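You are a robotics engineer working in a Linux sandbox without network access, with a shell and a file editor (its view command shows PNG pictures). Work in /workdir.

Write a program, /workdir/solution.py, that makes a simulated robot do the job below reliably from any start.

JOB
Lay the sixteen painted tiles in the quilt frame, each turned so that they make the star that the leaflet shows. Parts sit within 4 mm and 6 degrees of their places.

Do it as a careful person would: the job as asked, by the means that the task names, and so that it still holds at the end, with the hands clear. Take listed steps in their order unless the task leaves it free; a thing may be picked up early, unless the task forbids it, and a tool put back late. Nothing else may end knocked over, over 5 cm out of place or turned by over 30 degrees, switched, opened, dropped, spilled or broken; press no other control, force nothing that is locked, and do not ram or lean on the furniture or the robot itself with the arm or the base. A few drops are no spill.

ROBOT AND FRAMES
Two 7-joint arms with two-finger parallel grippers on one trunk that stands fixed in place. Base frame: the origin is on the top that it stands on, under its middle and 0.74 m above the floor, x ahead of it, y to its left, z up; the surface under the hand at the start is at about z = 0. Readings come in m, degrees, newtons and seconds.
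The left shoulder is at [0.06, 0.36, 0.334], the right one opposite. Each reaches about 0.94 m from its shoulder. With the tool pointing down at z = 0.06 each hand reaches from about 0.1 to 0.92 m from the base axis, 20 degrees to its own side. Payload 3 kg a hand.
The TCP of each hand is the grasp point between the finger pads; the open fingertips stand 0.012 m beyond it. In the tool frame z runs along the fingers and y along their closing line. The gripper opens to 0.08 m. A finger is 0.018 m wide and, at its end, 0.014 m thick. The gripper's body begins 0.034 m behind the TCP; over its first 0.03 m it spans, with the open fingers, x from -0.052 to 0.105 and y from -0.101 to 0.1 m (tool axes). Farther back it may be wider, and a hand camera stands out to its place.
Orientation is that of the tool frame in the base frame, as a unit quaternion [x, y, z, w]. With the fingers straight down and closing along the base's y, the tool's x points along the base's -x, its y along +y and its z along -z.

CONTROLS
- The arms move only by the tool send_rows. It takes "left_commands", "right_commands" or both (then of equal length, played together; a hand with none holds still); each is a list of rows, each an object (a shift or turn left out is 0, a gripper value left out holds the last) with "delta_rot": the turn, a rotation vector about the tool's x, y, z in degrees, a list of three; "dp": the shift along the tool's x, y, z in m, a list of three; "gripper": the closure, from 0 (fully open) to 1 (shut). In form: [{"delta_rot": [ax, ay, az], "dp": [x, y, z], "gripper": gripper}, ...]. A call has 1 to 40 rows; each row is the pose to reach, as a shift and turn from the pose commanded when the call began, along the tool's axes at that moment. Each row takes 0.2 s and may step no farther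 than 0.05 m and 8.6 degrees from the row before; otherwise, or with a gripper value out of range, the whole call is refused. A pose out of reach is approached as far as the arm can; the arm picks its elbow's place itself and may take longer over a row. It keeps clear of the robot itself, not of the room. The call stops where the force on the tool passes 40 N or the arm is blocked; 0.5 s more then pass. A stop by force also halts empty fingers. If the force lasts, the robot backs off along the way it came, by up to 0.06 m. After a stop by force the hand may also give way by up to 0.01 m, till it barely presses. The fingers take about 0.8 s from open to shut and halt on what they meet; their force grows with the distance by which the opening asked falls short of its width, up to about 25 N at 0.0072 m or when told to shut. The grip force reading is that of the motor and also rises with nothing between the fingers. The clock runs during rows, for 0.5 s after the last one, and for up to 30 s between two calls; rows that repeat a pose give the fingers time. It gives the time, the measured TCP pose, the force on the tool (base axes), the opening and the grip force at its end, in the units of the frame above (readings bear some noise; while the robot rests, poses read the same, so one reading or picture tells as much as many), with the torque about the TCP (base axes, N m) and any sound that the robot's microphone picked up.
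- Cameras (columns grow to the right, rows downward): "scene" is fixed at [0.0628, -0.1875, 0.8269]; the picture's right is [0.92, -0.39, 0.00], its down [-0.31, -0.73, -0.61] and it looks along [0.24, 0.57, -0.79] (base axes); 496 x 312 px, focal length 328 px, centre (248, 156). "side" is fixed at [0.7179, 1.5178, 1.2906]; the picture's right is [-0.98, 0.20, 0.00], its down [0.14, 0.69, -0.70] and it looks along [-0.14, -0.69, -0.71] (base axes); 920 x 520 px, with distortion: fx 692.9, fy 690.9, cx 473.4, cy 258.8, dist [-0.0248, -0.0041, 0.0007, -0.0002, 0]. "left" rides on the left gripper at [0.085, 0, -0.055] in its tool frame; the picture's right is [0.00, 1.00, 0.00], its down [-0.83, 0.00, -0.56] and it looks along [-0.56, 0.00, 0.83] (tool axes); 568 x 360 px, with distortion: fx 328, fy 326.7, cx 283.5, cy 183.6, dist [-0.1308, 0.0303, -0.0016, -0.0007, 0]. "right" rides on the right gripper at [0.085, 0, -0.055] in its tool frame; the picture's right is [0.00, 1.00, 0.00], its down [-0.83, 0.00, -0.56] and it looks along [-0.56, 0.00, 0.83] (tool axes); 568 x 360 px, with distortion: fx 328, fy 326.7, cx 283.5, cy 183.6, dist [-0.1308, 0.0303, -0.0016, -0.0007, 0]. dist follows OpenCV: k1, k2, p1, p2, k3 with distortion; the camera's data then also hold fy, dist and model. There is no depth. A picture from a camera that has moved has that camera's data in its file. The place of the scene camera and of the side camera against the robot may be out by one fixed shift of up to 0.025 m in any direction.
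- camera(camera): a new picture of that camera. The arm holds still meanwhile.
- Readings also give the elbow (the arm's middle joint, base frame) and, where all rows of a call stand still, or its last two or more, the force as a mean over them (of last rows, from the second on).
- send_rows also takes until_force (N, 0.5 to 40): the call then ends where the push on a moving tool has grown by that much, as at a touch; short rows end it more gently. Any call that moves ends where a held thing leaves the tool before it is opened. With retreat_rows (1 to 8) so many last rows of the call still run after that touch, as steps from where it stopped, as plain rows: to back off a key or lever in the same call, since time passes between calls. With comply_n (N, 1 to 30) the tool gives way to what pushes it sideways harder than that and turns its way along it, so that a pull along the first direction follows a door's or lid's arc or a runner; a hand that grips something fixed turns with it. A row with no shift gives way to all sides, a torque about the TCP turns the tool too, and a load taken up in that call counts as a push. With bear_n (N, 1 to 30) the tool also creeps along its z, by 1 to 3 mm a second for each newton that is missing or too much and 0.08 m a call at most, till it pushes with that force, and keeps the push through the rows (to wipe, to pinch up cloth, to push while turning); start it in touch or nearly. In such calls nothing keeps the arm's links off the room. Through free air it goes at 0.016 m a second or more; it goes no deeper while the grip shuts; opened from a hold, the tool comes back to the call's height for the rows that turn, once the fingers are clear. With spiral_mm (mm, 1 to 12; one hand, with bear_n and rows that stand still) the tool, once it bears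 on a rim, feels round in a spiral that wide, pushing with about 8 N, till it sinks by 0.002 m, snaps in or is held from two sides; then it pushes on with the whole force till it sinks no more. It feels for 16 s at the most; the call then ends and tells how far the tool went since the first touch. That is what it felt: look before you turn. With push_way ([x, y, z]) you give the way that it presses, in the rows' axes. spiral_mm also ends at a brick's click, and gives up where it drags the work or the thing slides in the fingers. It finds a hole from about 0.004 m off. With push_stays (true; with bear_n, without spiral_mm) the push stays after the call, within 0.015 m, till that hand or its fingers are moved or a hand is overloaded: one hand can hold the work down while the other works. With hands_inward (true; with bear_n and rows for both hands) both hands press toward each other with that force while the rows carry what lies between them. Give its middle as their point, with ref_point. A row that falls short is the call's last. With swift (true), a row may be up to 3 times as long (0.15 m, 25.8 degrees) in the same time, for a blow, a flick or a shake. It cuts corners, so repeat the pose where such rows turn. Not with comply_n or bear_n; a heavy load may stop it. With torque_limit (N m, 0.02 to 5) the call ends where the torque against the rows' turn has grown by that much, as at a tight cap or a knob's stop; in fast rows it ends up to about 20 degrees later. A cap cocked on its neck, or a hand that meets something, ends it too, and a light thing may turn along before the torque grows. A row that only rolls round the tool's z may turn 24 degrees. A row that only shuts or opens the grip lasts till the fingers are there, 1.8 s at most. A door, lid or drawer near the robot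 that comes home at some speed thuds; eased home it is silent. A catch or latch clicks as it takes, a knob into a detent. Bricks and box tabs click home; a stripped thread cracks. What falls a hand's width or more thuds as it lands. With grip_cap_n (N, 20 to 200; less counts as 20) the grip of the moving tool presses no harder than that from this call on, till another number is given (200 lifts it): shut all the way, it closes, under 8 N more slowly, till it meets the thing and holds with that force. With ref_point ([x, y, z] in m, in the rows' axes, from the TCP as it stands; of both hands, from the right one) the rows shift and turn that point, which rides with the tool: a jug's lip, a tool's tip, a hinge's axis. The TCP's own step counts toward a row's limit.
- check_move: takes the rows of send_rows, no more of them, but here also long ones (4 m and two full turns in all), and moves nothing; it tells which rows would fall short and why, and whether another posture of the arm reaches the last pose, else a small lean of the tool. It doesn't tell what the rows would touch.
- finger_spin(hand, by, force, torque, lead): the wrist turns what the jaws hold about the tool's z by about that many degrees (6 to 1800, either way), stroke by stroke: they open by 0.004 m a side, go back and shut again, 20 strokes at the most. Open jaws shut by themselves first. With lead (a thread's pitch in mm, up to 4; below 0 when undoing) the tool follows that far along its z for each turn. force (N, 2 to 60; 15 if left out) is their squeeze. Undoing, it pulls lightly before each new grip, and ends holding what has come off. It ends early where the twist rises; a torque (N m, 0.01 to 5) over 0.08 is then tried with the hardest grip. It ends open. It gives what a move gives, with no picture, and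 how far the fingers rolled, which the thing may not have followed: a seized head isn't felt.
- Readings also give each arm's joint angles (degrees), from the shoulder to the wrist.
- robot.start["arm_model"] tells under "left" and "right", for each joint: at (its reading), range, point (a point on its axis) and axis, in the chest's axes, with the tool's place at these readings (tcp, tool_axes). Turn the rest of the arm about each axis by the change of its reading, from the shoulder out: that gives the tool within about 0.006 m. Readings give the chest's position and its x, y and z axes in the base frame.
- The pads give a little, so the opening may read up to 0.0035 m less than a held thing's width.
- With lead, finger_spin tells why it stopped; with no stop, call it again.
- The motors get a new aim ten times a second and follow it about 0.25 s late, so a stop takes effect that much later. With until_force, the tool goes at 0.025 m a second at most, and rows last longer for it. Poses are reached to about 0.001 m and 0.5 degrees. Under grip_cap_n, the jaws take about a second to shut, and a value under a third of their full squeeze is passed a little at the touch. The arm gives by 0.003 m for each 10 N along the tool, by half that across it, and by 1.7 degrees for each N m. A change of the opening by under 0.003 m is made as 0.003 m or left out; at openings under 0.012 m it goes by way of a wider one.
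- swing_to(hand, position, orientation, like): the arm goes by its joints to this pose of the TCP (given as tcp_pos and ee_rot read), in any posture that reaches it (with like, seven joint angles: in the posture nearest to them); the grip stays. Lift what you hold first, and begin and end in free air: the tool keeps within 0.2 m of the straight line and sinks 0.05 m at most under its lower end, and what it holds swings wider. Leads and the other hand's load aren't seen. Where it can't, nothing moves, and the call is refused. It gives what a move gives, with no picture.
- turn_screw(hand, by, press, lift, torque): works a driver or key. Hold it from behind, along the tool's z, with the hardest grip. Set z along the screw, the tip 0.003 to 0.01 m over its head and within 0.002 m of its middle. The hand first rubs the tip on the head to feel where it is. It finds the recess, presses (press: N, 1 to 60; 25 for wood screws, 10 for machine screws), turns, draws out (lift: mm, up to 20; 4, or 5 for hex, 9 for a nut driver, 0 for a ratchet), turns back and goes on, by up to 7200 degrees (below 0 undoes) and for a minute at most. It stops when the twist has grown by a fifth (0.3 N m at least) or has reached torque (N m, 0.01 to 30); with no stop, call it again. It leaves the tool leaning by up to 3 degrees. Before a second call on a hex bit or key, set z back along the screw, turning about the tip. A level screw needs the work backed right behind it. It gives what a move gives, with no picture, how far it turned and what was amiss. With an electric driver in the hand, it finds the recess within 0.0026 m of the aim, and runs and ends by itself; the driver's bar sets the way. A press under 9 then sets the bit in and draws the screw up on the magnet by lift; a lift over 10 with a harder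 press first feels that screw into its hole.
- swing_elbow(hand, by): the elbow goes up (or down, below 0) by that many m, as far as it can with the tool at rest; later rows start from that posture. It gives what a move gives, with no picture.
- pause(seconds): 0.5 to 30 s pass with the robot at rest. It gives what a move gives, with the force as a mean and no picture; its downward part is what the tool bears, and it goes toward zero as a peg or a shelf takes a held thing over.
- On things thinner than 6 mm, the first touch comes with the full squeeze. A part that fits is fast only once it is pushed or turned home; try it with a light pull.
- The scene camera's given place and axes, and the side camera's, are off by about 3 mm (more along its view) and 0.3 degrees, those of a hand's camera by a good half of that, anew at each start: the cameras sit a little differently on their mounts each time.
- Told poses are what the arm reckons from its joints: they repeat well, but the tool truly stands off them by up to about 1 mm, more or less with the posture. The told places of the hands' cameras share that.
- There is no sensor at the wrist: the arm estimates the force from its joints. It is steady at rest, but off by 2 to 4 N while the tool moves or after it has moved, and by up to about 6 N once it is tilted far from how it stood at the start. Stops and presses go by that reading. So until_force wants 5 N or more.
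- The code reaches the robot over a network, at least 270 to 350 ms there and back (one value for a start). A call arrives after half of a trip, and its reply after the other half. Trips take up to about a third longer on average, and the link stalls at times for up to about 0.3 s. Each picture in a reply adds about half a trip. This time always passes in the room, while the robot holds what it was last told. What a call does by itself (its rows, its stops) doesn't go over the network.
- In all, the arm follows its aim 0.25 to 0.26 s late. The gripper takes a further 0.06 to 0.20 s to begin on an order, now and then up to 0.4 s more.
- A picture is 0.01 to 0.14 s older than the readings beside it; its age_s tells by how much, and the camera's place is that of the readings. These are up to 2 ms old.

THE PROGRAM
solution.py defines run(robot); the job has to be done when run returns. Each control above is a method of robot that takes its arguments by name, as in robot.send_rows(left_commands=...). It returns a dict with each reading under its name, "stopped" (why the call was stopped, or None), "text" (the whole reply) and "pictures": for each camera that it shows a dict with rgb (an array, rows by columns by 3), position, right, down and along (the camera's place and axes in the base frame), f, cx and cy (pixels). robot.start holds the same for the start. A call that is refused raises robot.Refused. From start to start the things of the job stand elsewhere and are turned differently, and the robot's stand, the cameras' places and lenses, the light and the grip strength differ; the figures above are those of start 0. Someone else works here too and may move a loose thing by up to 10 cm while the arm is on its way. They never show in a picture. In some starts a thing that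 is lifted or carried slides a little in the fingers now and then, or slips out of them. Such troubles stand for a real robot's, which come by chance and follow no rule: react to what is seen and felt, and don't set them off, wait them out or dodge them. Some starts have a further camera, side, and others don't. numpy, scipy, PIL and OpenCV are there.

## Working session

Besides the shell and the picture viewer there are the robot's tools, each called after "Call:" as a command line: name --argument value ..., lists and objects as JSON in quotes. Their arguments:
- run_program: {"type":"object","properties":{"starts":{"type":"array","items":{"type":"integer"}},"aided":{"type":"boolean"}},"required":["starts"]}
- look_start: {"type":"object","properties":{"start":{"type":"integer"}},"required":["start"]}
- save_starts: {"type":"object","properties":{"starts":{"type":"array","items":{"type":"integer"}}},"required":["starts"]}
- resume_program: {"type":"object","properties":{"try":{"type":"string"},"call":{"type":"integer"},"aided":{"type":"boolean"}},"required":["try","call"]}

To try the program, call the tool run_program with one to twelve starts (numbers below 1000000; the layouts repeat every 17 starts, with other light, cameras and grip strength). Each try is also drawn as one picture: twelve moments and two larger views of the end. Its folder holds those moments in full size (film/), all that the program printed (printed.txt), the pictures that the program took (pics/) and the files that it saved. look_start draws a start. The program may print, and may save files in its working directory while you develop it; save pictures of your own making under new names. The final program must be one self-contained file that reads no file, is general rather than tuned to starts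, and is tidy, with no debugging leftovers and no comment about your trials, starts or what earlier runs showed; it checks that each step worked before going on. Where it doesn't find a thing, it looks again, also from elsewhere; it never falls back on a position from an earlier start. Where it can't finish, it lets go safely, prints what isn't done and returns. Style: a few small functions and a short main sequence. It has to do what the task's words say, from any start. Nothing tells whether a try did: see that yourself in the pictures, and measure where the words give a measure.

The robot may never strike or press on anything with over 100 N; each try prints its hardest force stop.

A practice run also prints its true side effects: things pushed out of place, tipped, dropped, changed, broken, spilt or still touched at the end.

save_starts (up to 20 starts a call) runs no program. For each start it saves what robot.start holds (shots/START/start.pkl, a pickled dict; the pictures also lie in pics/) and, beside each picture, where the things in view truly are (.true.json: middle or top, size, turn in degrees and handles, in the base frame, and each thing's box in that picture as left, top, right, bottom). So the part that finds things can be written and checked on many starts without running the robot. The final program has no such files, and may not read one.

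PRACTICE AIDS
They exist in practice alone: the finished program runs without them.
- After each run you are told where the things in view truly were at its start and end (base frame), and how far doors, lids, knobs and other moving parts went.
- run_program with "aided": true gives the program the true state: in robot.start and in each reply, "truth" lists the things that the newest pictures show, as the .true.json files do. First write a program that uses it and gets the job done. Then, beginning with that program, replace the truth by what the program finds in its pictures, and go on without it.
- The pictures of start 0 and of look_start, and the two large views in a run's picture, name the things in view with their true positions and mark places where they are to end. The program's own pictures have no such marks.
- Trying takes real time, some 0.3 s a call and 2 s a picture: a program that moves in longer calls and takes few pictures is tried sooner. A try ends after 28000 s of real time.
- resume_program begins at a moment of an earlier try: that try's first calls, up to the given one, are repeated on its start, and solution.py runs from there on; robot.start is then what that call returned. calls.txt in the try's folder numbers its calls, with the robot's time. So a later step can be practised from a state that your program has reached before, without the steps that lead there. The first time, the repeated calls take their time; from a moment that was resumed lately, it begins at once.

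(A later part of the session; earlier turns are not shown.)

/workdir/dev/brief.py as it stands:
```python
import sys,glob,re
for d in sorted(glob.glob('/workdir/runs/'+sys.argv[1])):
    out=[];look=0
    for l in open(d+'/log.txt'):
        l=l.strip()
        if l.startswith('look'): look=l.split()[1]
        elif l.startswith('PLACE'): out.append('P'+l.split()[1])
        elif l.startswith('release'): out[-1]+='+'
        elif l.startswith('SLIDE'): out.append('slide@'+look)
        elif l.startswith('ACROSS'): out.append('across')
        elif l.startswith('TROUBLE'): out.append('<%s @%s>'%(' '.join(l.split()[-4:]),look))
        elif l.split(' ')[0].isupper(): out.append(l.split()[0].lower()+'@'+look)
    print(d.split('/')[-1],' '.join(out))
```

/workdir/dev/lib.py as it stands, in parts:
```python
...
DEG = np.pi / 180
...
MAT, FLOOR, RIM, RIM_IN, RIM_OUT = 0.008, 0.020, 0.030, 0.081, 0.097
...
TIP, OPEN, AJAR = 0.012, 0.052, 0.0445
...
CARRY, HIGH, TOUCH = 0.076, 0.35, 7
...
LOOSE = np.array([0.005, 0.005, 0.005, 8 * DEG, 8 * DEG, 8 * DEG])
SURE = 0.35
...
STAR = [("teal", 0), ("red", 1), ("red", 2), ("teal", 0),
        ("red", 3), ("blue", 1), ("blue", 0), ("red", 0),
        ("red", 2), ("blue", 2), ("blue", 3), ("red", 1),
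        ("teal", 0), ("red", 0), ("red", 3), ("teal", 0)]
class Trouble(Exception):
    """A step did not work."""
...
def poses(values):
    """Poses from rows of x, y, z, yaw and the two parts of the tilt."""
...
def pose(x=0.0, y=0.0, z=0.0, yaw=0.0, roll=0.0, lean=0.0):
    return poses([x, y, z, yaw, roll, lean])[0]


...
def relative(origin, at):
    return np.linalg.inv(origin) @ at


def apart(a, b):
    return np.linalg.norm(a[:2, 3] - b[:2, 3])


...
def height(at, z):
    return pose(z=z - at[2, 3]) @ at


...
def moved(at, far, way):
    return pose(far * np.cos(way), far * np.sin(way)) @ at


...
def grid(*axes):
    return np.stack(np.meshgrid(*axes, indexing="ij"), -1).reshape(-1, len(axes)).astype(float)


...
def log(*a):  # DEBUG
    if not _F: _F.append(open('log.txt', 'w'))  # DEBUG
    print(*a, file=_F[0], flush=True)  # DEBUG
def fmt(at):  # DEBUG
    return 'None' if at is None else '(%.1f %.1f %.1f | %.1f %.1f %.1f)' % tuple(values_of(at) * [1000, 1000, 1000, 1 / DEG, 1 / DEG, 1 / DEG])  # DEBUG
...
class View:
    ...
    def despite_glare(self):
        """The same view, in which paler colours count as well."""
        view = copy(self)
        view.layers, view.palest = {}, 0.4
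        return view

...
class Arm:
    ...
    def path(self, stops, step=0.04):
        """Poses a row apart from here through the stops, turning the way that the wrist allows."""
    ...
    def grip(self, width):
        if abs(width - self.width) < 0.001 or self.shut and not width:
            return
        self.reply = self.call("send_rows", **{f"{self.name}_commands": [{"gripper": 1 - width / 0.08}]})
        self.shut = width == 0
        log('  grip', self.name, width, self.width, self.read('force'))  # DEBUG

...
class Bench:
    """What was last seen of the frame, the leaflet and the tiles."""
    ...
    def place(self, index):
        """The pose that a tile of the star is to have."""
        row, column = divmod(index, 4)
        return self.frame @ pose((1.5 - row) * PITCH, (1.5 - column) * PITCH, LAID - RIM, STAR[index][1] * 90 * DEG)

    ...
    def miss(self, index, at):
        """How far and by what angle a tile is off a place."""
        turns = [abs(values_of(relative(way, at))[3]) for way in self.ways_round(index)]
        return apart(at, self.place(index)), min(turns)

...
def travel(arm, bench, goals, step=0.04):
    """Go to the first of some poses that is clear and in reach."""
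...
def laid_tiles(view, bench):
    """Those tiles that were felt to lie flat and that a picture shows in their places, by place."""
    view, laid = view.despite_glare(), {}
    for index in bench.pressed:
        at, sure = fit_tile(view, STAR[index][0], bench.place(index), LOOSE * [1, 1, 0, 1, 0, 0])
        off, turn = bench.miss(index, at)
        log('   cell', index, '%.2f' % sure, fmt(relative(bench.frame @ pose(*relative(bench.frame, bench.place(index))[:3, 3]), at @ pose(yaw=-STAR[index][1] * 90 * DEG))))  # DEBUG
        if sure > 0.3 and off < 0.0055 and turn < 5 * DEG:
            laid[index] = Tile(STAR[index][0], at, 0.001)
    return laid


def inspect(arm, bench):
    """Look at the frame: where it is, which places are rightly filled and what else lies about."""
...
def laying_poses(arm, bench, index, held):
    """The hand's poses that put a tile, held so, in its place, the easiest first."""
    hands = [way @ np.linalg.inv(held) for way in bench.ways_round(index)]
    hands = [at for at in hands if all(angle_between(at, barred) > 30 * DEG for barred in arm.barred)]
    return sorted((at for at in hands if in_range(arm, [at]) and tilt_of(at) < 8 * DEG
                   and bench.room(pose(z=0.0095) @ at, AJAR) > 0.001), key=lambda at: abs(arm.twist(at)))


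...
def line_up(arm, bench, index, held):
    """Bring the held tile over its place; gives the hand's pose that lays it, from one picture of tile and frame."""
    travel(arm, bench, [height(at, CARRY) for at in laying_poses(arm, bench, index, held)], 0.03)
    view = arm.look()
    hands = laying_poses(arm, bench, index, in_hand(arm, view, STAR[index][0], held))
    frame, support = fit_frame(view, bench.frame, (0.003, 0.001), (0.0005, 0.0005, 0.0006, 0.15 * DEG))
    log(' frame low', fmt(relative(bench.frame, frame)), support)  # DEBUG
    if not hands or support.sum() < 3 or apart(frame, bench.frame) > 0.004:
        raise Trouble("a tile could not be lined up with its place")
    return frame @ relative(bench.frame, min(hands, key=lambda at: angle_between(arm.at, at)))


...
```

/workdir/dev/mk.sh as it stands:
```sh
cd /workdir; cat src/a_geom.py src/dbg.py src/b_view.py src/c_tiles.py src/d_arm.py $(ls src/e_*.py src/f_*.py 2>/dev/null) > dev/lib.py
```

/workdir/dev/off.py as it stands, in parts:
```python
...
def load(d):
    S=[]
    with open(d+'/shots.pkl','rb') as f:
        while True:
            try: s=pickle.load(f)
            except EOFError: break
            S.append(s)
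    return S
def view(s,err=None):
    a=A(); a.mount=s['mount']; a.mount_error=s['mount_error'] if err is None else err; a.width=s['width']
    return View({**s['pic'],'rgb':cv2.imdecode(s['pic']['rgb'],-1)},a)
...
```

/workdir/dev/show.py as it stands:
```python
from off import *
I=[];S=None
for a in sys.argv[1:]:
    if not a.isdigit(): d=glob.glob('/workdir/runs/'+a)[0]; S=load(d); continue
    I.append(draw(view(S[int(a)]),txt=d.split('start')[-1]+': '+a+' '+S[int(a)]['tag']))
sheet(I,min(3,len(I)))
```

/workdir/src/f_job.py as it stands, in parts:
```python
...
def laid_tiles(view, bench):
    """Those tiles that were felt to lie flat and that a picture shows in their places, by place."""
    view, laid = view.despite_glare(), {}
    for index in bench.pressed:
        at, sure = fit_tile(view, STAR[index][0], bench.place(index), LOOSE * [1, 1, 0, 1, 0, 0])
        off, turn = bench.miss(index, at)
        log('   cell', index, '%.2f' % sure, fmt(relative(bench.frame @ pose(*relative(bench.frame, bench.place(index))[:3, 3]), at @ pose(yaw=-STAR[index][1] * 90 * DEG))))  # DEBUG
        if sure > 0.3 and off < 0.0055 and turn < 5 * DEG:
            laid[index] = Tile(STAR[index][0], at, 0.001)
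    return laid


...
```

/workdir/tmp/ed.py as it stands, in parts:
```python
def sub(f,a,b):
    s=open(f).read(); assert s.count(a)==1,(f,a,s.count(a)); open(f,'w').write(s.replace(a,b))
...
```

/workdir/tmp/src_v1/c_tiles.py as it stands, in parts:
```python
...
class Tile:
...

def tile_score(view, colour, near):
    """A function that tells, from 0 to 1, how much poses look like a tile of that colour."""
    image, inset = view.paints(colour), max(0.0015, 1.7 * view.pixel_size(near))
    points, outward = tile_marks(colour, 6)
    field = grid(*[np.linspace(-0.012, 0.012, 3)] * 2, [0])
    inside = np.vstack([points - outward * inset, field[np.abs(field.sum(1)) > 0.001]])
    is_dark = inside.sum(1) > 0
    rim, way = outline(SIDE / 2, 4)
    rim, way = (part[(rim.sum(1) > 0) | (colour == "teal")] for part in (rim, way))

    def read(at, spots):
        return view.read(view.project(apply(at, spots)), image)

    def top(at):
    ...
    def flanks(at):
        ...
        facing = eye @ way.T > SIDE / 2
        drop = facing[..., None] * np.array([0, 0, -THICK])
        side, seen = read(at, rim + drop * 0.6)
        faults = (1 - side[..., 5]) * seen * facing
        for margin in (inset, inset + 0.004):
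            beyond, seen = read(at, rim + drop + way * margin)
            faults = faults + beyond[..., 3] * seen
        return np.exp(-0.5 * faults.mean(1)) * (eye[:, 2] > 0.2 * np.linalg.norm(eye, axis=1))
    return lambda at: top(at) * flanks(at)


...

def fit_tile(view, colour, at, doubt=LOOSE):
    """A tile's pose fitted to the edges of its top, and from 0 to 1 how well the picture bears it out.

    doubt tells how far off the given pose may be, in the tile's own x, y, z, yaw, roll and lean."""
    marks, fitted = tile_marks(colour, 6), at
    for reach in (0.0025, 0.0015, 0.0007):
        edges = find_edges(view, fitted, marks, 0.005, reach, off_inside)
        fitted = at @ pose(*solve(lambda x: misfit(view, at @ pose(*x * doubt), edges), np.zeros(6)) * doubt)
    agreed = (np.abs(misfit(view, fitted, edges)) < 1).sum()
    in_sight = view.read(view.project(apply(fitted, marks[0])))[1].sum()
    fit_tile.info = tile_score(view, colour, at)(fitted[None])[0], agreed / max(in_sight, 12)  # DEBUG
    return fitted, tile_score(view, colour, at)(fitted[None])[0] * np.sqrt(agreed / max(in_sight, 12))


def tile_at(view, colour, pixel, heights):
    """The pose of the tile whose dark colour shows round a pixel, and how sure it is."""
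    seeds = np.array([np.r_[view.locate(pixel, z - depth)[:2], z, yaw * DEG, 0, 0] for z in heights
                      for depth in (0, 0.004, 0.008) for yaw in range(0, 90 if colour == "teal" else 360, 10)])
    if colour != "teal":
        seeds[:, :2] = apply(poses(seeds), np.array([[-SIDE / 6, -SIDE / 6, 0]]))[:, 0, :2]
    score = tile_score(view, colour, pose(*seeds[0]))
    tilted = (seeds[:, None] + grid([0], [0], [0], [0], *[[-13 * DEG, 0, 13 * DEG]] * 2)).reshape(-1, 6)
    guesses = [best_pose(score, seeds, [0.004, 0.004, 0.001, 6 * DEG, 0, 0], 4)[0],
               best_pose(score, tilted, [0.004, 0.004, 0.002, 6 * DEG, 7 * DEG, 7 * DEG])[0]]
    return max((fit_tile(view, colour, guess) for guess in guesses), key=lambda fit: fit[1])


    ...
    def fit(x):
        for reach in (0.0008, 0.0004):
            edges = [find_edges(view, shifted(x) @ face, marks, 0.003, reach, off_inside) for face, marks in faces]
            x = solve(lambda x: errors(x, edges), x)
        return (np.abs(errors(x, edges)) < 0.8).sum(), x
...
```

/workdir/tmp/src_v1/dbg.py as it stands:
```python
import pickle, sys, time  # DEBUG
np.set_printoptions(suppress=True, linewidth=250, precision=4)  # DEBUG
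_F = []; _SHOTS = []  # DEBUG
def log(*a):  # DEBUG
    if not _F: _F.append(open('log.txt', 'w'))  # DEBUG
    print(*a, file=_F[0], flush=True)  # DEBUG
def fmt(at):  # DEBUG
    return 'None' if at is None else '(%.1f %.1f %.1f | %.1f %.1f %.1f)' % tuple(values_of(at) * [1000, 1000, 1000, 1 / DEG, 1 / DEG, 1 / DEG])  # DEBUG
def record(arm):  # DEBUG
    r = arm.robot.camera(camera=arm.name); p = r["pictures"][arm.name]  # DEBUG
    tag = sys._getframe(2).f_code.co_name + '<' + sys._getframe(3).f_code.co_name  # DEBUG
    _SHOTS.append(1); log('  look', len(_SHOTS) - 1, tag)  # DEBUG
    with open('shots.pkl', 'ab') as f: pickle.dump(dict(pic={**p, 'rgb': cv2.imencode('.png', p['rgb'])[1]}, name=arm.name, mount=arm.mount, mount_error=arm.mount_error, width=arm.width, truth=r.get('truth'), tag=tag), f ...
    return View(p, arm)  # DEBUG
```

View /workdir/runs/012_start2/film.png

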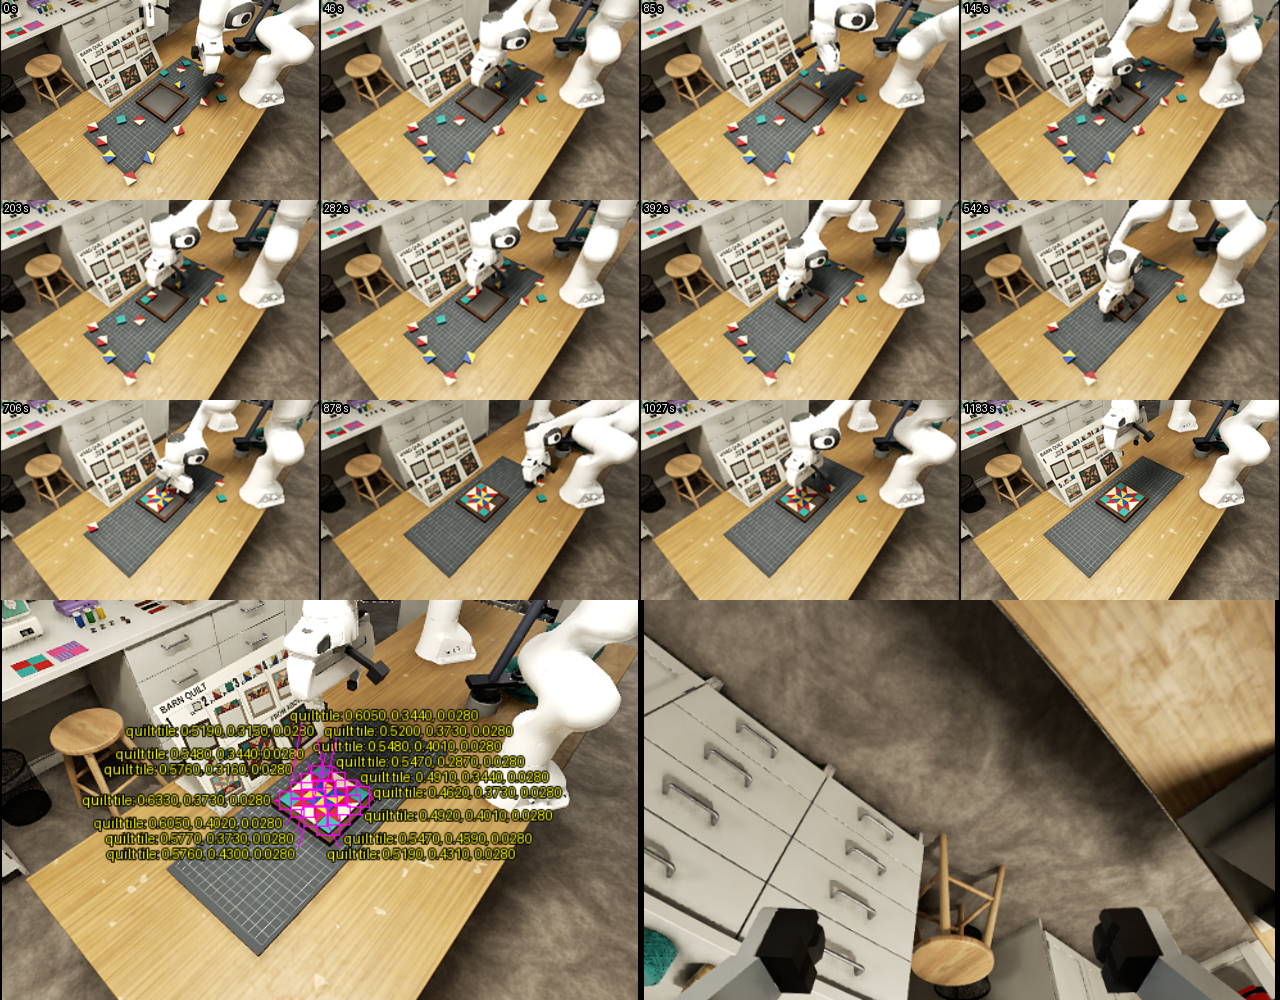

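```bash
cd /workdir; cat > tmp/m.py <<'E'
import sys,glob,re,numpy as np
for d in sorted(glob.glob('/workdir/runs/'+sys.argv[1])):
    S={}
    for l in open(d+'/log.txt'):
        l=l.strip()
        if l.startswith('cell'):
            v=[float(x) for x in re.findall(r'-?[\d.]+',l)]
            S.setdefault(int(v[0]),[]).append(v[1])
    print(d.split('/')[-1].ljust(14),' '.join('%2.0f'%(100*np.median(S[k])) for k in sorted(S)))
E
python3 tmp/m.py '012*'; cat tmp/i.py; cat dev/off.py | head -60; cd dev; python3 show.py '012*t2' 87 78
```

```text
012_start10    69 52 56 69 59 58 80 50 39 58 81 64 72 76 70 76
012_start11    70 56 59 70 51 56 68 65 38 57 56 64 84 82 81 75
012_start13    70 59 64 70 65 56 83 61 44 48 81 64 66 64 72 76
012_start14    70 48 52 70 68 57 66 64 50 62 83 68 72 63 63 78
012_start15    70 57 61 70 69 56 84 58 46 61 81 66 66 76 84 77
012_start16    70 58 60 70 57 57 84 58 37 48 82 62 64 82 78 76
012_start2     69 54 62 69 57 52 72 42 34 48 79 55 73 81 79 78
012_start7     70 54 55 70 60 62 85 67 40 58 82 68 76 82 74 78
import sys; sys.path.insert(0,'dev')
from off import *
import re
lib.log=lambda *a:0
def looks(pat):
    for d in sorted(glob.glob('runs/'+pat)):
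        S=load(d); L=open(d+'/log.txt').read().split('\n'); last=None
        for n,l in enumerate(L):
            m=re.match(r'  look (\d+) view_frame',l)
            if m and L[n+1].startswith(' frame ('):
                x,y,_,yaw=[float(v) for v in re.findall(r'-?[\d.]+',L[n+1])[:4]]
                s=S[int(m[1])]; b=Bench(pose(x/1000,y/1000,RIM,yaw*DEG),None,[])
                T={}
                for i in range(16):
                    for t in s['truth']:
                        if 'tile' in t['name'] and apart(pose(*t['centre']),b.place(i))<.01 and t['centre'][2]<.03: T[i]=t
                if len(T)!=last: yield d,int(m[1]),s,b,T
                last=len(T)
if __name__=='__main__':
  R={p:[] for p in (1,.5,.35)}
  for d,k,s,b,T in looks(sys.argv[1]):
    if len(T) not in (1,4,9,13,16): continue
    for p in R:
        v=view(s); v.palest=p
        for i in range(min(16,len(T)+3)):
            at,su=fit_tile(v,STAR[i][0],b.place(i),LOOSE*[1,1,0,1,0,0]); o,t=b.miss(i,at)
            e=(at[:3,3]-T[i]['centre'])@b.frame[:3,:3]*1000 if i in T else [0,0,0]
            R[p].append([i,i in T,su,o*1000,t/DEG,*e[:2]])
  for p in R:
    A=np.array(R[p]); print(p,'empty max',A[A[:,1]==0,2].max().round(2)); A=A[A[:,1]==1]
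    print(' min sure',[float(A[A[:,0]==i,2].min().round(2)) for i in range(16)])
  print(' max off',[float(A[A[:,0]==i,3].max().round(1)) for i in range(16)],A[:,4].max()); print(A[:,5:].mean(0),A[:,5:].std(0),np.abs(A[:,5:]).max(0))
import sys,os,glob; sys.path.insert(0,'/workdir/dev')
import lib
from lib import *
lib.log=print
class A: pass
def load(d):
    S=[]
    with open(d+'/shots.pkl','rb') as f:
        while True:
            try: s=pickle.load(f)
            except EOFError: break
            S.append(s)
    return S
def view(s,err=None):
    a=A(); a.mount=s['mount']; a.mount_error=s['mount_error'] if err is None else err; a.width=s['width']
    return View({**s['pic'],'rgb':cv2.imdecode(s['pic']['rgb'],-1)},a)
def draw(v,things=(),scale=1,gamma=.7,txt=''):
    im=np.uint8(255*(v.picture['rgb'][...,::-1]/255.)**gamma); im=cv2.resize(im,None,fx=scale,fy=scale,interpolation=cv2.INTER_CUBIC)
    for at,h,c in things:
        q=(v.project(apply(at,np.array([[h,-h,0],[h,h,0],[-h,h,0],[-h,-h,0],[h,-h,0]]+([[-h,h,0]] if h<.05 else []))))+.5)*scale-.5
        cv2.polylines(im,[np.int32(q*16)],False,c,1,cv2.LINE_AA,4)
    im=im[::-1,::-1].copy(); cv2.putText(im,txt,(4,im.shape[0]-6),0,.6,(0,255,0),2)
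    return im
def sheet(I,n,f='/workdir/tmp/a.png'):
    I=list(I)+[I[0]*0]*(-len(I)%n); cv2.imwrite(f,np.vstack([np.hstack(I[k:k+n]) for k in range(0,len(I),n)]))
def versus(colour,at,truth):
    c=apply(at,np.array([[0,0,-.008]]))[0]
    i=min([i for i in range(16) if STAR[i][0]==colour],key=lambda i:np.linalg.norm(c-truth[i]['centre'])); t=truth[i]
    return i,(c-t['centre'])*1000,wrap(np.arctan2(at[1,0],at[0,0])/DEG-t['yaw'],90 if colour=='teal' else 360),tilt_of(at)/DEG-t['tilt']
```

View /workdir/tmp/a.png

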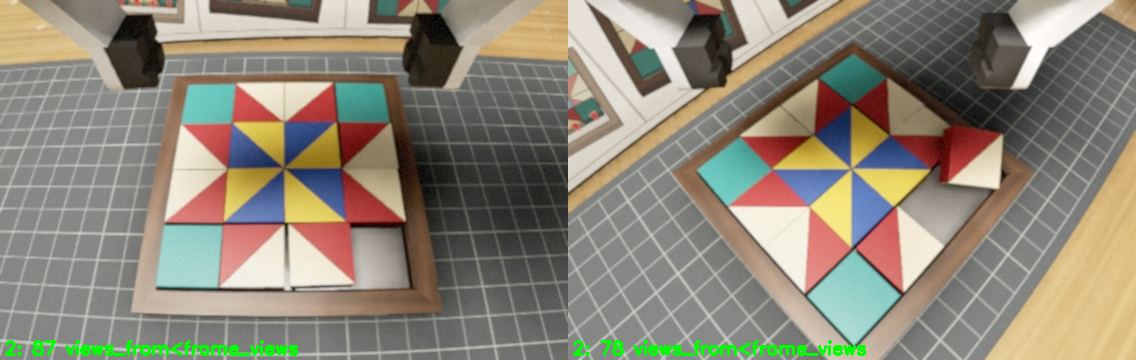

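```bash
cd /workdir; cp -r src tmp/src_v3; cat tmp/ed.py; python3 - <<'E'
import sys; sys.path.insert(0,'tmp')
from ed import *
f='c_tiles'
import inspect
print(inspect.getsource(sub))
E
```

```text
def sub(f,a,b):
    s=open(f).read(); assert s.count(a)==1,(f,a,s.count(a)); open(f,'w').write(s.replace(a,b))
def fn(f,name,text,indent=''):
    """replace a top-level function (or method with indent) by text"""
    import re
    s=open(f).read(); a=s.index('\n'+indent+'def '+name+'(')+1
    m=re.search(r'\n\n+(?='+(' {0,4}' if indent else '')+r'\S)',s[a:]); b=a+m.start() if m else len(s.rstrip('\n'))
    t=text.strip('\n')
    open(f,'w').write(s[:a]+t+s[b:] if t else s[:a]+s[b:].lstrip('\n'))
def sub(f,a,b):
    s=open(f).read(); assert s.count(a)==1,(f,a,s.count(a)); open(f,'w').write(s.replace(a,b))
```

```bash
cd /workdir; python3 - <<'E'
import sys; sys.path.insert(0,'tmp')
from ed import *
f='src/c_tiles.py'
sub(f,'''def tile_score(view, colour, near):
    """A function that tells, from 0 to 1, how much poses look like a tile of that colour."""''',
'''def tile_score(view, colour, near, alone=True):
    """A function that tells, from 0 to 1, how much poses look like a tile of that colour, alone or among others."""''')
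sub(f,"    return lambda at: top(at) * flanks(at)","    return (lambda at: top(at) * flanks(at)) if alone else top")
sub(f,"def fit_tile(view, colour, at, doubt=LOOSE):","def fit_tile(view, colour, at, doubt=LOOSE, alone=True):")
sub(f,"    fit_tile.info = tile_score(view, colour, at)(fitted[None])[0], agreed / max(in_sight, 12)  # DEBUG\n","")
sub(f,"return fitted, tile_score(view, colour, at)(","return fitted, tile_score(view, colour, at, alone)(")
E
sh dev/mk.sh
cat > tmp/i.py <<'E'
import sys; sys.path.insert(0,'dev')
from off import *
import re
from multiprocessing import Pool
lib.log=lambda *a:0
def looks(d):
        S=load(d); L=open(d+'/log.txt').read().split('\n'); last=None
        for n,l in enumerate(L):
            m=re.match(r'  look (\d+) (view_frame|views_from<frame_views)',l)
            if m and L[n+1].startswith(' frame ('):
                x,y,_,yaw=[float(v) for v in re.findall(r'-?[\d.]+',L[n+1])[:4]]
                s=S[int(m[1])]; b=Bench(pose(x/1000,y/1000,RIM,yaw*DEG),None,[])
                T={}
                for i in range(16):
                    for t in s['truth']:
                        if 'tile' in t['name'] and apart(pose(*t['centre']),b.place(i))<.01 and t['centre'][2]<.0285: T[i]=t
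                if len(T)!=last: yield d,int(m[1]),s,b,T
                last=len(T)
def job(d):
  R=[]
  for d,k,s,b,T in looks(d):
    if len(T) not in (1,4,9,11,13,15,16): continue
    v=view(s).despite_glare()
    for i in range(min(16,len(T)+3)):
        for q in ([0] if STAR[i][0]=='teal' or i not in T or len(T)!=13 else range(4)):
            at,su=fit_tile(v,STAR[i][0],b.place(i)@pose(yaw=q*90*DEG),LOOSE*[1,1,0,1,0,0],False); o,t=b.miss(i,at)
            e=(at[:3,3]-T[i]['centre'])@b.frame[:3,:3]*1000 if i in T else [0,0,0]
            R.append([i,(i in T)+(q>0),su,o*1000,t/DEG,*e[:2]])
  return R
if __name__=='__main__':
    A=np.array(sum(Pool(4).map(job,sorted(glob.glob('runs/'+sys.argv[1]))),[]))
    print('empty max',A[A[:,1]==0,2].max().round(2),'wrong turn max',A[A[:,1]==2,2].max(initial=0).round(2)); A=A[A[:,1]==1]
    print(' min sure',[float(A[A[:,0]==i,2].min(initial=9).round(2)) for i in range(16)])
    print(' max off',[float(A[A[:,0]==i,3].max(initial=0).round(1)) for i in range(16)],A[:,4].max()); print(A[:,5:].mean(0),A[:,5:].std(0),np.abs(A[:,5:]).max(0))
E
nproc; time python3 tmp/i.py '012*'; python3 tmp/i.py '011*'
```

```text
2
empty max 0.0 wrong turn max 0.31
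 min sure [0.88, 0.53, 0.61, 0.64, 0.61, 0.61, 0.69, 0.45, 0.53, 0.76, 0.33, 0.76, 0.75, 0.61, 0.56, 0.87]
 max off [2.9, 3.6, 2.5, 5.1, 2.1, 2.1, 2.5, 3.2, 2.2, 2.2, 3.8, 2.8, 2.2, 1.7, 2.2, 1.4] 2.4354193913431836
[0.0598 0.7432] [0.8167 0.804 ] [3.9353 2.9433]
empty max 0.04 wrong turn max 0.41
 min sure [0.79, 0.47, 0.58, 0.79, 0.62, 0.61, 0.76, 0.56, 0.57, 0.76, 0.74, 0.67, 0.68, 0.64, 0.64, 0.76]
 max off [2.6, 3.8, 2.0, 3.6, 2.7, 3.7, 2.7, 4.1, 1.9, 1.9, 3.5, 3.3, 1.8, 1.4, 1.6, 1.3] 3.3939297365620553
[0.1538 0.1026] [0.7726 1.1349] [3.3673 2.8835]
real	0m20.900s
user	0m38.355s
sys	0m0.983s
```

```bash
cd /workdir; sed -i 's/^            R.append(\[i,(i in T)+(q>0),su,o\*1000,t\/DEG,\*e\[:2\]\])/&\n            if (q and su>.3) or (not q and i in T and su<.5): print(d,k,len(T),i,q,"%.2f %.1f %.1f"%(su,o*1000,t\/DEG),e)/' tmp/i.py; python3 tmp/i.py '01[12]*'
```

```text
runs/011_start4 62 13 4 3 0.31 2.2 89.8 [0.5707 1.257  8.    ]
runs/011_start4 62 13 5 1 0.31 1.3 90.1 [-0.7178  1.1036  8.    ]
runs/011_start4 62 13 8 1 0.34 1.1 90.2 [-0.3043  1.428   8.    ]
runs/011_start4 62 13 8 3 0.31 1.1 89.8 [-0.3075  1.4279  8.    ]
runs/011_start5 65 13 8 1 0.30 1.1 90.0 [-0.2923  0.532   8.    ]
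runs/011_start5 65 13 8 3 0.36 1.1 90.0 [-0.2923  0.532   8.    ]
runs/011_start5 65 13 9 1 0.31 1.5 89.7 [-0.2425  0.1345  8.    ]
runs/012_start11 53 11 10 0 0.40 1.0 0.9 [3.9353 1.2581 8.    ]
runs/012_start11 61 13 10 0 0.33 1.2 0.0 [3.7447 1.8276 8.    ]
runs/011_start11 63 13 5 1 0.30 0.8 90.0 [-0.8052  1.1749  8.    ]
runs/011_start11 63 13 6 3 0.31 0.9 90.1 [-0.2473  1.5497  8.    ]
runs/011_start11 63 13 11 1 0.30 3.3 91.1 [0.2825 1.6917 8.    ]
runs/012_start13 46 11 10 0 0.45 0.7 0.3 [2.5792 0.2736 8.    ]
runs/012_start13 52 13 9 3 0.31 0.9 90.6 [-1.0738 -0.7097  8.    ]
runs/012_start14 58 13 9 3 0.30 1.2 89.6 [-0.2299  1.5214  8.    ]
runs/011_start0 67 13 8 1 0.30 1.4 90.8 [-0.1346 -0.4026  8.    ]
runs/011_start0 67 13 8 3 0.31 1.4 89.2 [-0.1297 -0.4005  8.    ]
runs/011_start1 56 13 8 1 0.32 1.1 89.7 [-1.0545 -2.1717  8.    ]
runs/011_start1 56 13 8 3 0.31 1.1 90.3 [-1.0545 -2.1717  8.    ]
runs/011_start1 56 13 9 1 0.31 0.7 89.1 [-0.658  -2.1682  8.    ]
runs/012_start16 63 13 5 1 0.30 1.2 89.7 [0.2143 0.1695 8.    ]
runs/011_start2 46 9 1 0 0.47 1.3 0.2 [0.5139 0.9966 8.    ]
runs/011_start2 64 13 8 1 0.36 1.6 90.0 [-0.6458  0.7192  8.    ]
runs/011_start2 64 13 9 1 0.32 0.7 89.7 [-0.2383  0.5332  8.    ]
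runs/011_start3 71 13 8 1 0.36 1.8 90.1 [ 1.5644 -0.5029  8.    ]
runs/011_start3 71 13 11 1 0.31 2.6 88.6 [ 0.3875 -0.146   8.    ]
runs/011_start6 64 13 6 1 0.30 1.5 89.9 [0.3023 0.8757 8.    ]
runs/011_start6 64 13 8 1 0.35 0.3 90.2 [-0.0909  0.8638  8.    ]
runs/011_start6 64 13 8 3 0.41 0.3 89.8 [-0.0909  0.8638  8.    ]
runs/011_start6 64 13 11 3 0.30 1.5 90.0 [-0.0574  0.8485  8.    ]
runs/011_start7 63 13 2 3 0.30 1.2 90.2 [-0.621   0.7468  8.    ]
runs/011_start7 63 13 10 3 0.32 1.4 90.0 [-0.1203  1.0119  8.    ]
runs/011_start7 63 13 11 3 0.33 1.1 89.0 [-0.6253  1.2497  8.    ]
runs/012_start2 92 16 7 0 0.45 0.8 0.1 [-0.9121  1.7495  8.    ]
empty max 0.04 wrong turn max 0.41
 min sure [0.79, 0.47, 0.58, 0.64, 0.61, 0.61, 0.69, 0.45, 0.53, 0.76, 0.33, 0.67, 0.68, 0.61, 0.56, 0.76]
 max off [2.9, 3.8, 2.5, 5.1, 2.7, 3.7, 2.7, 4.1, 2.2, 2.2, 3.8, 3.3, 2.2, 1.7, 2.2, 1.4] 3.3939297365620553
[0.1047 0.4371] [0.7973 1.0273] [3.9353 2.9433]
```

```bash
cd /workdir; python3 - <<'E'
import sys; sys.path.insert(0,'tmp')
from ed import *
f='src/c_tiles.py'
sub(f,'''def tile_at(view''','''def fit_laid(view, colour, place):
    """The pose of a tile that lies flat at about a place in the frame, and how sure it is."""
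    seeds = place @ poses(grid(*[np.linspace(-0.003, 0.003, 5)] * 2, [0], [0], [0], [0]))
    best = seeds[tile_score(view, colour, place, alone=False)(seeds).argmax()]
    fits = (fit_tile(view, colour, at, LOOSE * [1, 1, 0, 1, 0, 0], alone=False) for at in (place, best))
    return max(fits, key=lambda fit: fit[1])


def tile_at(view''')
sub('src/f_job.py',"at, sure = fit_tile(view, STAR[index][0], bench.place(index), LOOSE * [1, 1, 0, 1, 0, 0])","at, sure = fit_laid(view, STAR[index][0], bench.place(index))")
sub('tmp/i.py',"fit_tile(v,STAR[i][0],b.place(i)@pose(yaw=q*90*DEG),LOOSE*[1,1,0,1,0,0],False)","fit_laid(v,STAR[i][0],b.place(i)@pose(yaw=q*90*DEG))")
sub('tmp/i.py',"su>.3)","su>.37)")
sub('tmp/i.py',"su<.5)","su<.55)")
E
sh dev/mk.sh;  python3 tmp/i.py '01[12]*'
```

```text
runs/012_start10 53 11 1 0 0.53 1.4 0.2 [-1.3842  0.3831  8.    ]
runs/011_start2 31 4 1 0 0.52 2.0 0.1 [0.4383 0.3108 8.    ]
runs/011_start2 46 9 1 0 0.47 1.3 0.2 [0.5139 0.9966 8.    ]
runs/011_start2 53 11 1 0 0.50 1.8 0.3 [0.2833 0.2139 8.    ]
runs/011_start8 51 13 1 0 0.55 1.6 0.1 [0.4572 0.1268 8.    ]
runs/011_start1 50 11 1 0 0.54 2.3 0.1 [ 0.1536 -1.617   8.    ]
runs/011_start6 64 13 8 3 0.41 0.3 89.8 [-0.0909  0.8638  8.    ]
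runs/012_start2 63 13 8 0 0.54 1.5 0.6 [0.6175 0.3376 8.    ]
runs/012_start2 87 15 8 0 0.53 1.5 0.1 [0.7811 0.1455 8.    ]
runs/012_start2 92 16 7 0 0.45 0.8 0.1 [-0.9121  1.7495  8.    ]
runs/012_start2 92 16 8 0 0.54 1.5 0.2 [0.748  0.1292 8.    ]
runs/012_start7 87 16 8 0 0.54 1.8 0.4 [0.5073 0.1566 8.    ]
empty max 0.06 wrong turn max 0.41
 min sure [0.79, 0.47, 0.58, 0.79, 0.61, 0.61, 0.69, 0.45, 0.53, 0.77, 0.72, 0.67, 0.68, 0.61, 0.56, 0.76]
 max off [2.9, 3.8, 2.5, 5.9, 2.7, 2.1, 2.7, 4.1, 2.2, 2.2, 3.8, 3.3, 2.1, 1.7, 2.2, 1.4] 3.3939297365620553
[0.0961 0.4365] [0.7701 1.0264] [2.288  2.9433]
```

```bash
cd /workdir; python3 - <<'E'
import sys; sys.path.insert(0,'tmp')
from ed import *
sub('src/f_job.py',"if sure > 0.3 and off < 0.0055","if sure > SURE and off < 0.0055")
sub('src/f_job.py','''    travel(arm, bench, [height(at, CARRY) for at in laying_poses(arm, bench, index, held)], 0.03)
''','''    drop_test(arm, bench, index, held)  # DEBUG
    travel(arm, bench, [height(at, CARRY) for at in laying_poses(arm, bench, index, held)], 0.03)
''')
open('src/dbg.py','a').write('''DROP_SHARE = 0.6; _D = {}  # DEBUG
def drop_test(arm, bench, index, held):  # DEBUG
    g = _D.setdefault('g', np.random.default_rng())  # DEBUG
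    if index in _D: return  # DEBUG
    _D[index] = 1  # DEBUG
    if g.random() >= DROP_SHARE: return  # DEBUG
    goal = height(laying_poses(arm, bench, index, held)[0], CARRY)  # DEBUG
    far = g.choice([0.002, 0.008, 0.02, 0.04, 0.07]) * g.uniform(0.6, 1.3); way = np.arctan2(*(arm.at - goal)[1::-1, 3]) + g.normal() * 0.3  # DEBUG
    travel(arm, bench, [moved(goal, far, way) @ pose(yaw=g.normal() * far * 8, lean=g.normal() * 4 * DEG), goal], 0.03)  # DEBUG
    log('DROP', index, fmt(relative(bench.place(index), arm.at @ held))); arm.grip(OPEN)  # DEBUG
    raise Trouble('drop test')  # DEBUG
''')
E
sh dev/mk.sh; cp dev/lib.py solution.py; python3 -c "import solution"
```

```text
(no output)
```

Call:
run_program --starts '[17,18,20,21]' --aided true

```text
start 17: the program ran to its end; ended at 1812 s after 1461 calls; force stops 0; side effects: none; picture: runs/013_start17/film.png
truly, at the start (base frame, m): quilt tile middle [0.639, 0.378, 0.016], turned 84.0 degrees; quilt tile middle [0.109, 0.208, 0.016], turned 12.0 degrees; quilt tile middle [0.228, 0.016, 0.016], turned 20.0 degrees; quilt tile middle [0.152, 0.091, 0.016], turned 38.0 degrees; quilt tile middle [0.584, 0.464, 0.016], turned 148.0 degrees; quilt tile middle [0.328, 0.238, 0.016], turned -63.0 degrees; quilt tile middle [0.573, 0.592, 0.016], turned -101.0 degrees; quilt tile middle [0.756, 0.445, 0.016], turned 149.0 degrees; quilt tile middle [0.179, 0.162, 0.016], turned 61.0 degrees; quilt tile middle [0.612, 0.534, 0.016], turned 158.0 degrees; quilt tile middle [0.337, 0.012, 0.014], turned 172.0 degrees; quilt tile middle [0.385, 0.502, 0.015], turned -151.0 degrees; quilt tile middle [0.419, 0.141, 0.016], turned -59.0 degrees; quilt tile middle [0.674, 0.589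, 0.016], turned 173.0 degrees; quilt tile middle [0.591, 0.686, 0.016], turned -25.0 degrees; quilt tile middle [0.283, 0.378, 0.016], turned -50.0 degrees
truly, at the end (base frame, m): quilt tile middle [0.441, 0.252, 0.028], turned 135.0 degrees; quilt tile middle [0.384, 0.367, 0.028], turned -135.0 degrees; quilt tile middle [0.385, 0.308, 0.028], turned 45.0 degrees; quilt tile middle [0.44, 0.424, 0.028], turned 135.0 degrees; quilt tile middle [0.498, 0.309, 0.028], turned 134.0 degrees; quilt tile middle [0.441, 0.365, 0.028], turned 135.0 degrees; quilt tile middle [0.442, 0.308, 0.028], turned -45.0 degrees; quilt tile middle [0.47, 0.394, 0.028], turned 135.0 degrees; quilt tile middle [0.413, 0.394, 0.028], turned -45.0 degrees; quilt tile middle [0.47, 0.337, 0.028], turned 135.0 degrees; quilt tile middle [0.413, 0.337, 0.028], turned -135.0 degrees; quilt tile middle [0.47, 0.28, 0.028], turned 135.0 degrees; quilt tile middle [0.527, 0.337, 0.028], turned 135.0 degrees; quilt tile middle [0.498, 0.366, 0.028], turned -135.0 degrees; quilt tile middle [0.413, 0.279, 0.028], turned -45.0 degrees; quilt tile middle [0.355, 0.337, 0.028], turned -44.0 degrees
The star is laid.

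start 18: the program ran to its end; ended at 1775 s after 1194 calls; force stops 0; side effects: none; picture: runs/013_start18/film.png
truly, at the start (base frame, m): quilt tile middle [0.595, 0.269, 0.016], turned -133.0 degrees; quilt tile middle [0.211, 0.218, 0.016], turned -132.0 degrees; quilt tile middle [0.232, -0.079, 0.016], turned 144.0 degrees; quilt tile middle [0.249, 0.047, 0.016], turned -175.0 degrees; quilt tile middle [0.651, 0.303, 0.016], turned 9.0 degrees; quilt tile middle [0.289, 0.115, 0.016], turned 49.0 degrees; quilt tile middle [0.536, 0.598, 0.013], turned 103.0 degrees; quilt tile middle [0.634, 0.436, 0.016], turned 100.0 degrees; quilt tile middle [0.112, 0.03, 0.016], turned 174.0 degrees; quilt tile middle [0.612, 0.367, 0.016], turned 60.0 degrees; quilt tile middle [0.18, -0.037, 0.016], turned 31.0 degrees; quilt tile middle [0.573, 0.52, 0.016], turned -8.0 degrees; quilt tile middle [0.33, 0.004, 0.016], turned 143.0 degrees; quilt tile middle [0.712, 0.401, 0.016], turned -144.0 degrees; quilt tile middle [0.252, 0.388, 0.008], turned -159.0 degrees; quilt tile middle [0.13, 0.165, 0.016], turned -158.0 degrees
truly, at the end (base frame, m): quilt tile middle [0.492, 0.231, 0.028], turned -135.0 degrees; quilt tile middle [0.35, 0.259, 0.028], turned -135.0 degrees; quilt tile middle [0.435, 0.288, 0.028], turned 135.0 degrees; quilt tile middle [0.406, 0.317, 0.028], turned -135.0 degrees; quilt tile middle [0.463, 0.203, 0.028], turned 45.0 degrees; quilt tile middle [0.407, 0.259, 0.028], turned -135.0 degrees; quilt tile middle [0.407, 0.203, 0.028], turned -45.0 degrees; quilt tile middle [0.435, 0.174, 0.028], turned 135.0 degrees; quilt tile middle [0.349, 0.202, 0.028], turned 45.0 degrees; quilt tile middle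 [0.435, 0.231, 0.028], turned 45.0 degrees; quilt tile middle [0.378, 0.231, 0.028], turned -45.0 degrees; quilt tile middle [0.377, 0.174, 0.028], turned -45.0 degrees; quilt tile middle [0.406, 0.146, 0.028], turned 135.0 degrees; quilt tile middle [0.463, 0.26, 0.028], turned -135.0 degrees; quilt tile middle [0.378, 0.288, 0.028], turned -45.0 degrees; quilt tile middle [0.321, 0.232, 0.028], turned -135.0 degrees
The star is laid.

start 20: the program ran to its end; ended at 1714 s after 1104 calls; force stops 0; side effects: none; picture: runs/013_start20/film.png
truly, at the start (base frame, m): quilt tile middle [0.597, 0.297, 0.016], turned 156.0 degrees; quilt tile middle [0.186, 0.234, 0.014], turned -62.0 degrees; quilt tile middle [0.148, -0.048, 0.016], turned 104.0 degrees; quilt tile middle [0.213, 0.086, 0.016], turned 96.0 degrees; quilt tile middle [0.522, 0.348, 0.016], turned -135.0 degrees; quilt tile middle [0.272, 0.121, 0.016], turned 39.0 degrees; quilt tile middle [0.573, 0.539, 0.016], turned 133.0 degrees; quilt tile middle [0.721, 0.431, 0.016], turned 21.0 degrees; quilt tile middle [0.108, 0.083, 0.016], turned 48.0 degrees; quilt tile middle [0.663, 0.324, 0.016], turned -110.0 degrees; quilt tile middle [0.321, -0.071, 0.015], turned -120.0 degrees; quilt tile middle [0.4, 0.452, 0.014], turned -2.0 degrees; quilt tile middle [0.319, 0.039, 0.016], turned -117.0 degrees; quilt tile middle [0.68, 0.501, 0.015], turned 9.0 degrees; quilt tile middle [0.339, 0.583, 0.008], turned -72.0 degrees; quilt tile middle [0.06, 0.194, 0.008], turned -1.0 degrees
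truly, at the end (base frame, m): quilt tile middle [0.491, 0.232, 0.028], turned 136.0 degrees; quilt tile middle [0.348, 0.259, 0.028], turned -135.0 degrees; quilt tile middle [0.434, 0.288, 0.028], turned 135.0 degrees; quilt tile middle [0.405, 0.145, 0.028], turned 134.0 degrees; quilt tile middle [0.433, 0.173, 0.028], turned 134.0 degrees; quilt tile middle [0.435, 0.231, 0.028], turned 44.0 degrees; quilt tile middle [0.377, 0.231, 0.028], turned -136.0 degrees; quilt tile middle [0.349, 0.202, 0.028], turned 44.0 degrees; quilt tile middle [0.377, 0.289, 0.028], turned -45.0 degrees; quilt tile middle [0.406, 0.202, 0.028], turned -46.0 degrees; quilt tile middle [0.406, 0.259, 0.028], turned 134.0 degrees; quilt tile middle [0.463, 0.202, 0.028], turned 45.0 degrees; quilt tile middle [0.406, 0.317, 0.028], turned -135.0 degrees; quilt tile middle [0.377, 0.174, 0.028], turned -46.0 degrees; quilt tile middle [0.463, 0.26, 0.028], turned -134.0 degrees; quilt tile middle [0.319, 0.232, 0.028], turned -135.0 degrees
The star is laid.

start 21: the program ran to its end; ended at 1597 s after 1034 calls; force stops 1, the hardest at 60 N; side effects: none; picture: runs/013_start21/film.png
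truly, at the start (base frame, m): quilt tile middle [0.651, 0.29, 0.016], turned 38.0 degrees; quilt tile middle [0.124, 0.076, 0.016], turned 28.0 degrees; quilt tile middle [0.182, -0.094, 0.014], turned -131.0 degrees; quilt tile middle [0.233, 0.059, 0.016], turned -41.0 degrees; quilt tile middle [0.535, 0.349, 0.016], turned -29.0 degrees; quilt tile middle [0.289, 0.115, 0.016], turned 49.0 degrees; quilt tile middle [0.566, 0.491, 0.016], turned 175.0 degrees; quilt tile middle [0.665, 0.365, 0.016], turned 68.0 degrees; quilt tile middle [0.087, 0.167, 0.008], turned 36.0 degrees; quilt tile middle [0.577, 0.403, 0.016], turned 43.0 degrees; quilt tile middle [0.25, -0.018, 0.016], turned 75.0 degrees; quilt tile middle [0.454, 0.404, 0.016], turned 84.0 degrees; quilt tile middle [0.33, 0.027, 0.016], turned -12.0 degrees; quilt tile middle [0.66, 0.48, 0.016], turned -91.0 degrees; quilt tile middle [0.334, 0.423, 0.008], turned -124.0 degrees; quilt tile middle [0.163, 0.223, 0.013], turned 97.0 degrees
truly, at the end (base frame, m): quilt tile middle [0.411, 0.148, 0.028], turned 46.0 degrees; quilt tile middle [0.438, 0.292, 0.028], turned 136.0 degrees; quilt tile middle [0.281, 0.133, 0.016], turned 106.0 degrees; quilt tile middle [0.496, 0.236, 0.028], turned 47.0 degrees; quilt tile middle [0.352, 0.205, 0.028], turned 47.0 degrees; quilt tile middle [0.436, 0.235, 0.028], turned 45.0 degrees; quilt tile middle [0.408, 0.264, 0.028], turned 137.0 degrees; quilt tile middle [0.439, 0.178, 0.028], turned 137.0 degrees; quilt tile middle [0.087, 0.167, 0.008], turned 36.0 degrees; quilt tile middle [0.408, 0.207, 0.028], turned -45.0 degrees; quilt tile middle [0.367, 0.247, 0.028], turned -133.0 degrees; quilt tile middle [0.467, 0.208, 0.028], turned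 47.0 degrees; quilt tile middle [0.407, 0.32, 0.028], turned 136.0 degrees; quilt tile middle [0.382, 0.175, 0.028], turned -44.0 degrees; quilt tile middle [0.466, 0.263, 0.028], turned -133.0 degrees; quilt tile middle [0.163, 0.224, 0.013], turned 98.0 degrees
Not done: places [10, 11, 14, 15, 16] of the star are not filled.
```

```bash
cd /workdir; python3 dev/brief.py '013*' | sed 's/<TROUBLE drop test @[0-9]*>//g; s/  */ /g'; grep -n "force on the tool passed\|passed\| N" runs/013_start21/log.txt | grep -v "changed by" | cut -c1-330 | head
```

```text
013_start17 P0 drop@17 P0+ P1 drop@23 P1+ P2+ P3+ P4 <now the measured one @35> P4 <where it was expected @38> P4+ P5 <not be made out @48> P5 drop@51 P5+ P6 drop@57 P5 <down beside its neighbours @62> settle@64 P6+ P7 drop@69 P6 settle@74 P7+ P8+ P9 drop@82 P9+ P10 P10 drop@90 P10+ P11 drop@97 settle@99 P12 drop@101 settle@103 P13 P13+ P14 P14 drop@112 settle@114 P15 P15 drop@118 P15 <not be made out @125> P15 <not be made out @132> P15 P15+
013_start18 P0 drop@14 P0+ P1+ P2 drop@23 P2 <out of the fingers @26> P2+ P3 <where it was expected @32> P3+ P4 drop@38 settle@40 settle@42 P5 drop@44 P5 P5 <down beside its neighbours @52> P5 <down beside its neighbours @57> P5 <down beside its neighbours @62> P5+ P6 drop@68 P6+ P7 drop@74 P7+ P8 drop@80 P8 <not be made out @87> P8+ P9 drop@94 P9+ P10 drop@100 P10+ P11 drop@106 settle@108 P12 drop@110 P12 <slid in the fingers @114> P12 <did not come up @117> P12+ P13 P13 drop@125 P13 <did not come up @128> P13+ P14 P14+ P15 P15+
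013_start20 P0 drop@20 P0+ P1+ P2 drop@29 P0 <where it was expected @33> P0 settle@37 P2+ P3+ P4+ P5 drop@48 settle@50 P6 drop@52 P1 settle@57 P6+ P7+ P8+ P9 drop@68 P9 P9 <down beside its neighbours @75> P9+ P10 P10+ P11 drop@86 settle@88 P12+ P13 P13 drop@96 settle@99 P14 P14 drop@104 P14 <not be made out @111> P14 P14+ P15 right@119 P15 drop@127 P15+
013_start21 P0 drop@18 settle@20 P1 drop@22 P1+ P2 drop@28 P2+ P3 drop@34 settle@36 P4 drop@38 P4+ P5+ P6 drop@47 P1 <out of the fingers @51> settle@53 P6+ P7+ P8 P8 drop@64 settle@66 P9 drop@68 P9+ P10 drop@74 settle@76 settle@78 P11 drop@80 P11+ P12 P12 drop@88 P12+ P13 drop@96 P9 P9 pull@102 P9 pull@106 <at a blue tile @106> P9 pull@109 <at a blue tile @109> P9 pull@112 <at a blue tile @112> P9 pull@115 <at a blue tile @115> P9 pull@118 <at a blue tile @118> P9 pull@121 <at a blue tile @121> P9 pull@124 <at a blue tile @124> P9 pull@127 <at a blue tile @127> P9 pull@130 <at a blue tile @130> P9 pull@133 <at a blue tile @133> P9 pull@136 <at a blue tile @136> P9 pull@139 <at a blue tile @139>
1124:  go left (353.0 263.0 46.9 | -20.9 0.0 0.0) err [ 1.7 -0.4  1.5] [-0.6, -1.7, -2.9] [18.5, 7.8, 0.7, 170.0, 3.6, 2.0, -5.5] 0.0 1351.7 stopped in row 22 (left hand): the force on the tool passed its limit at 60 N (the readings are from after the stop); the commanded pose is now the measured one 
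```

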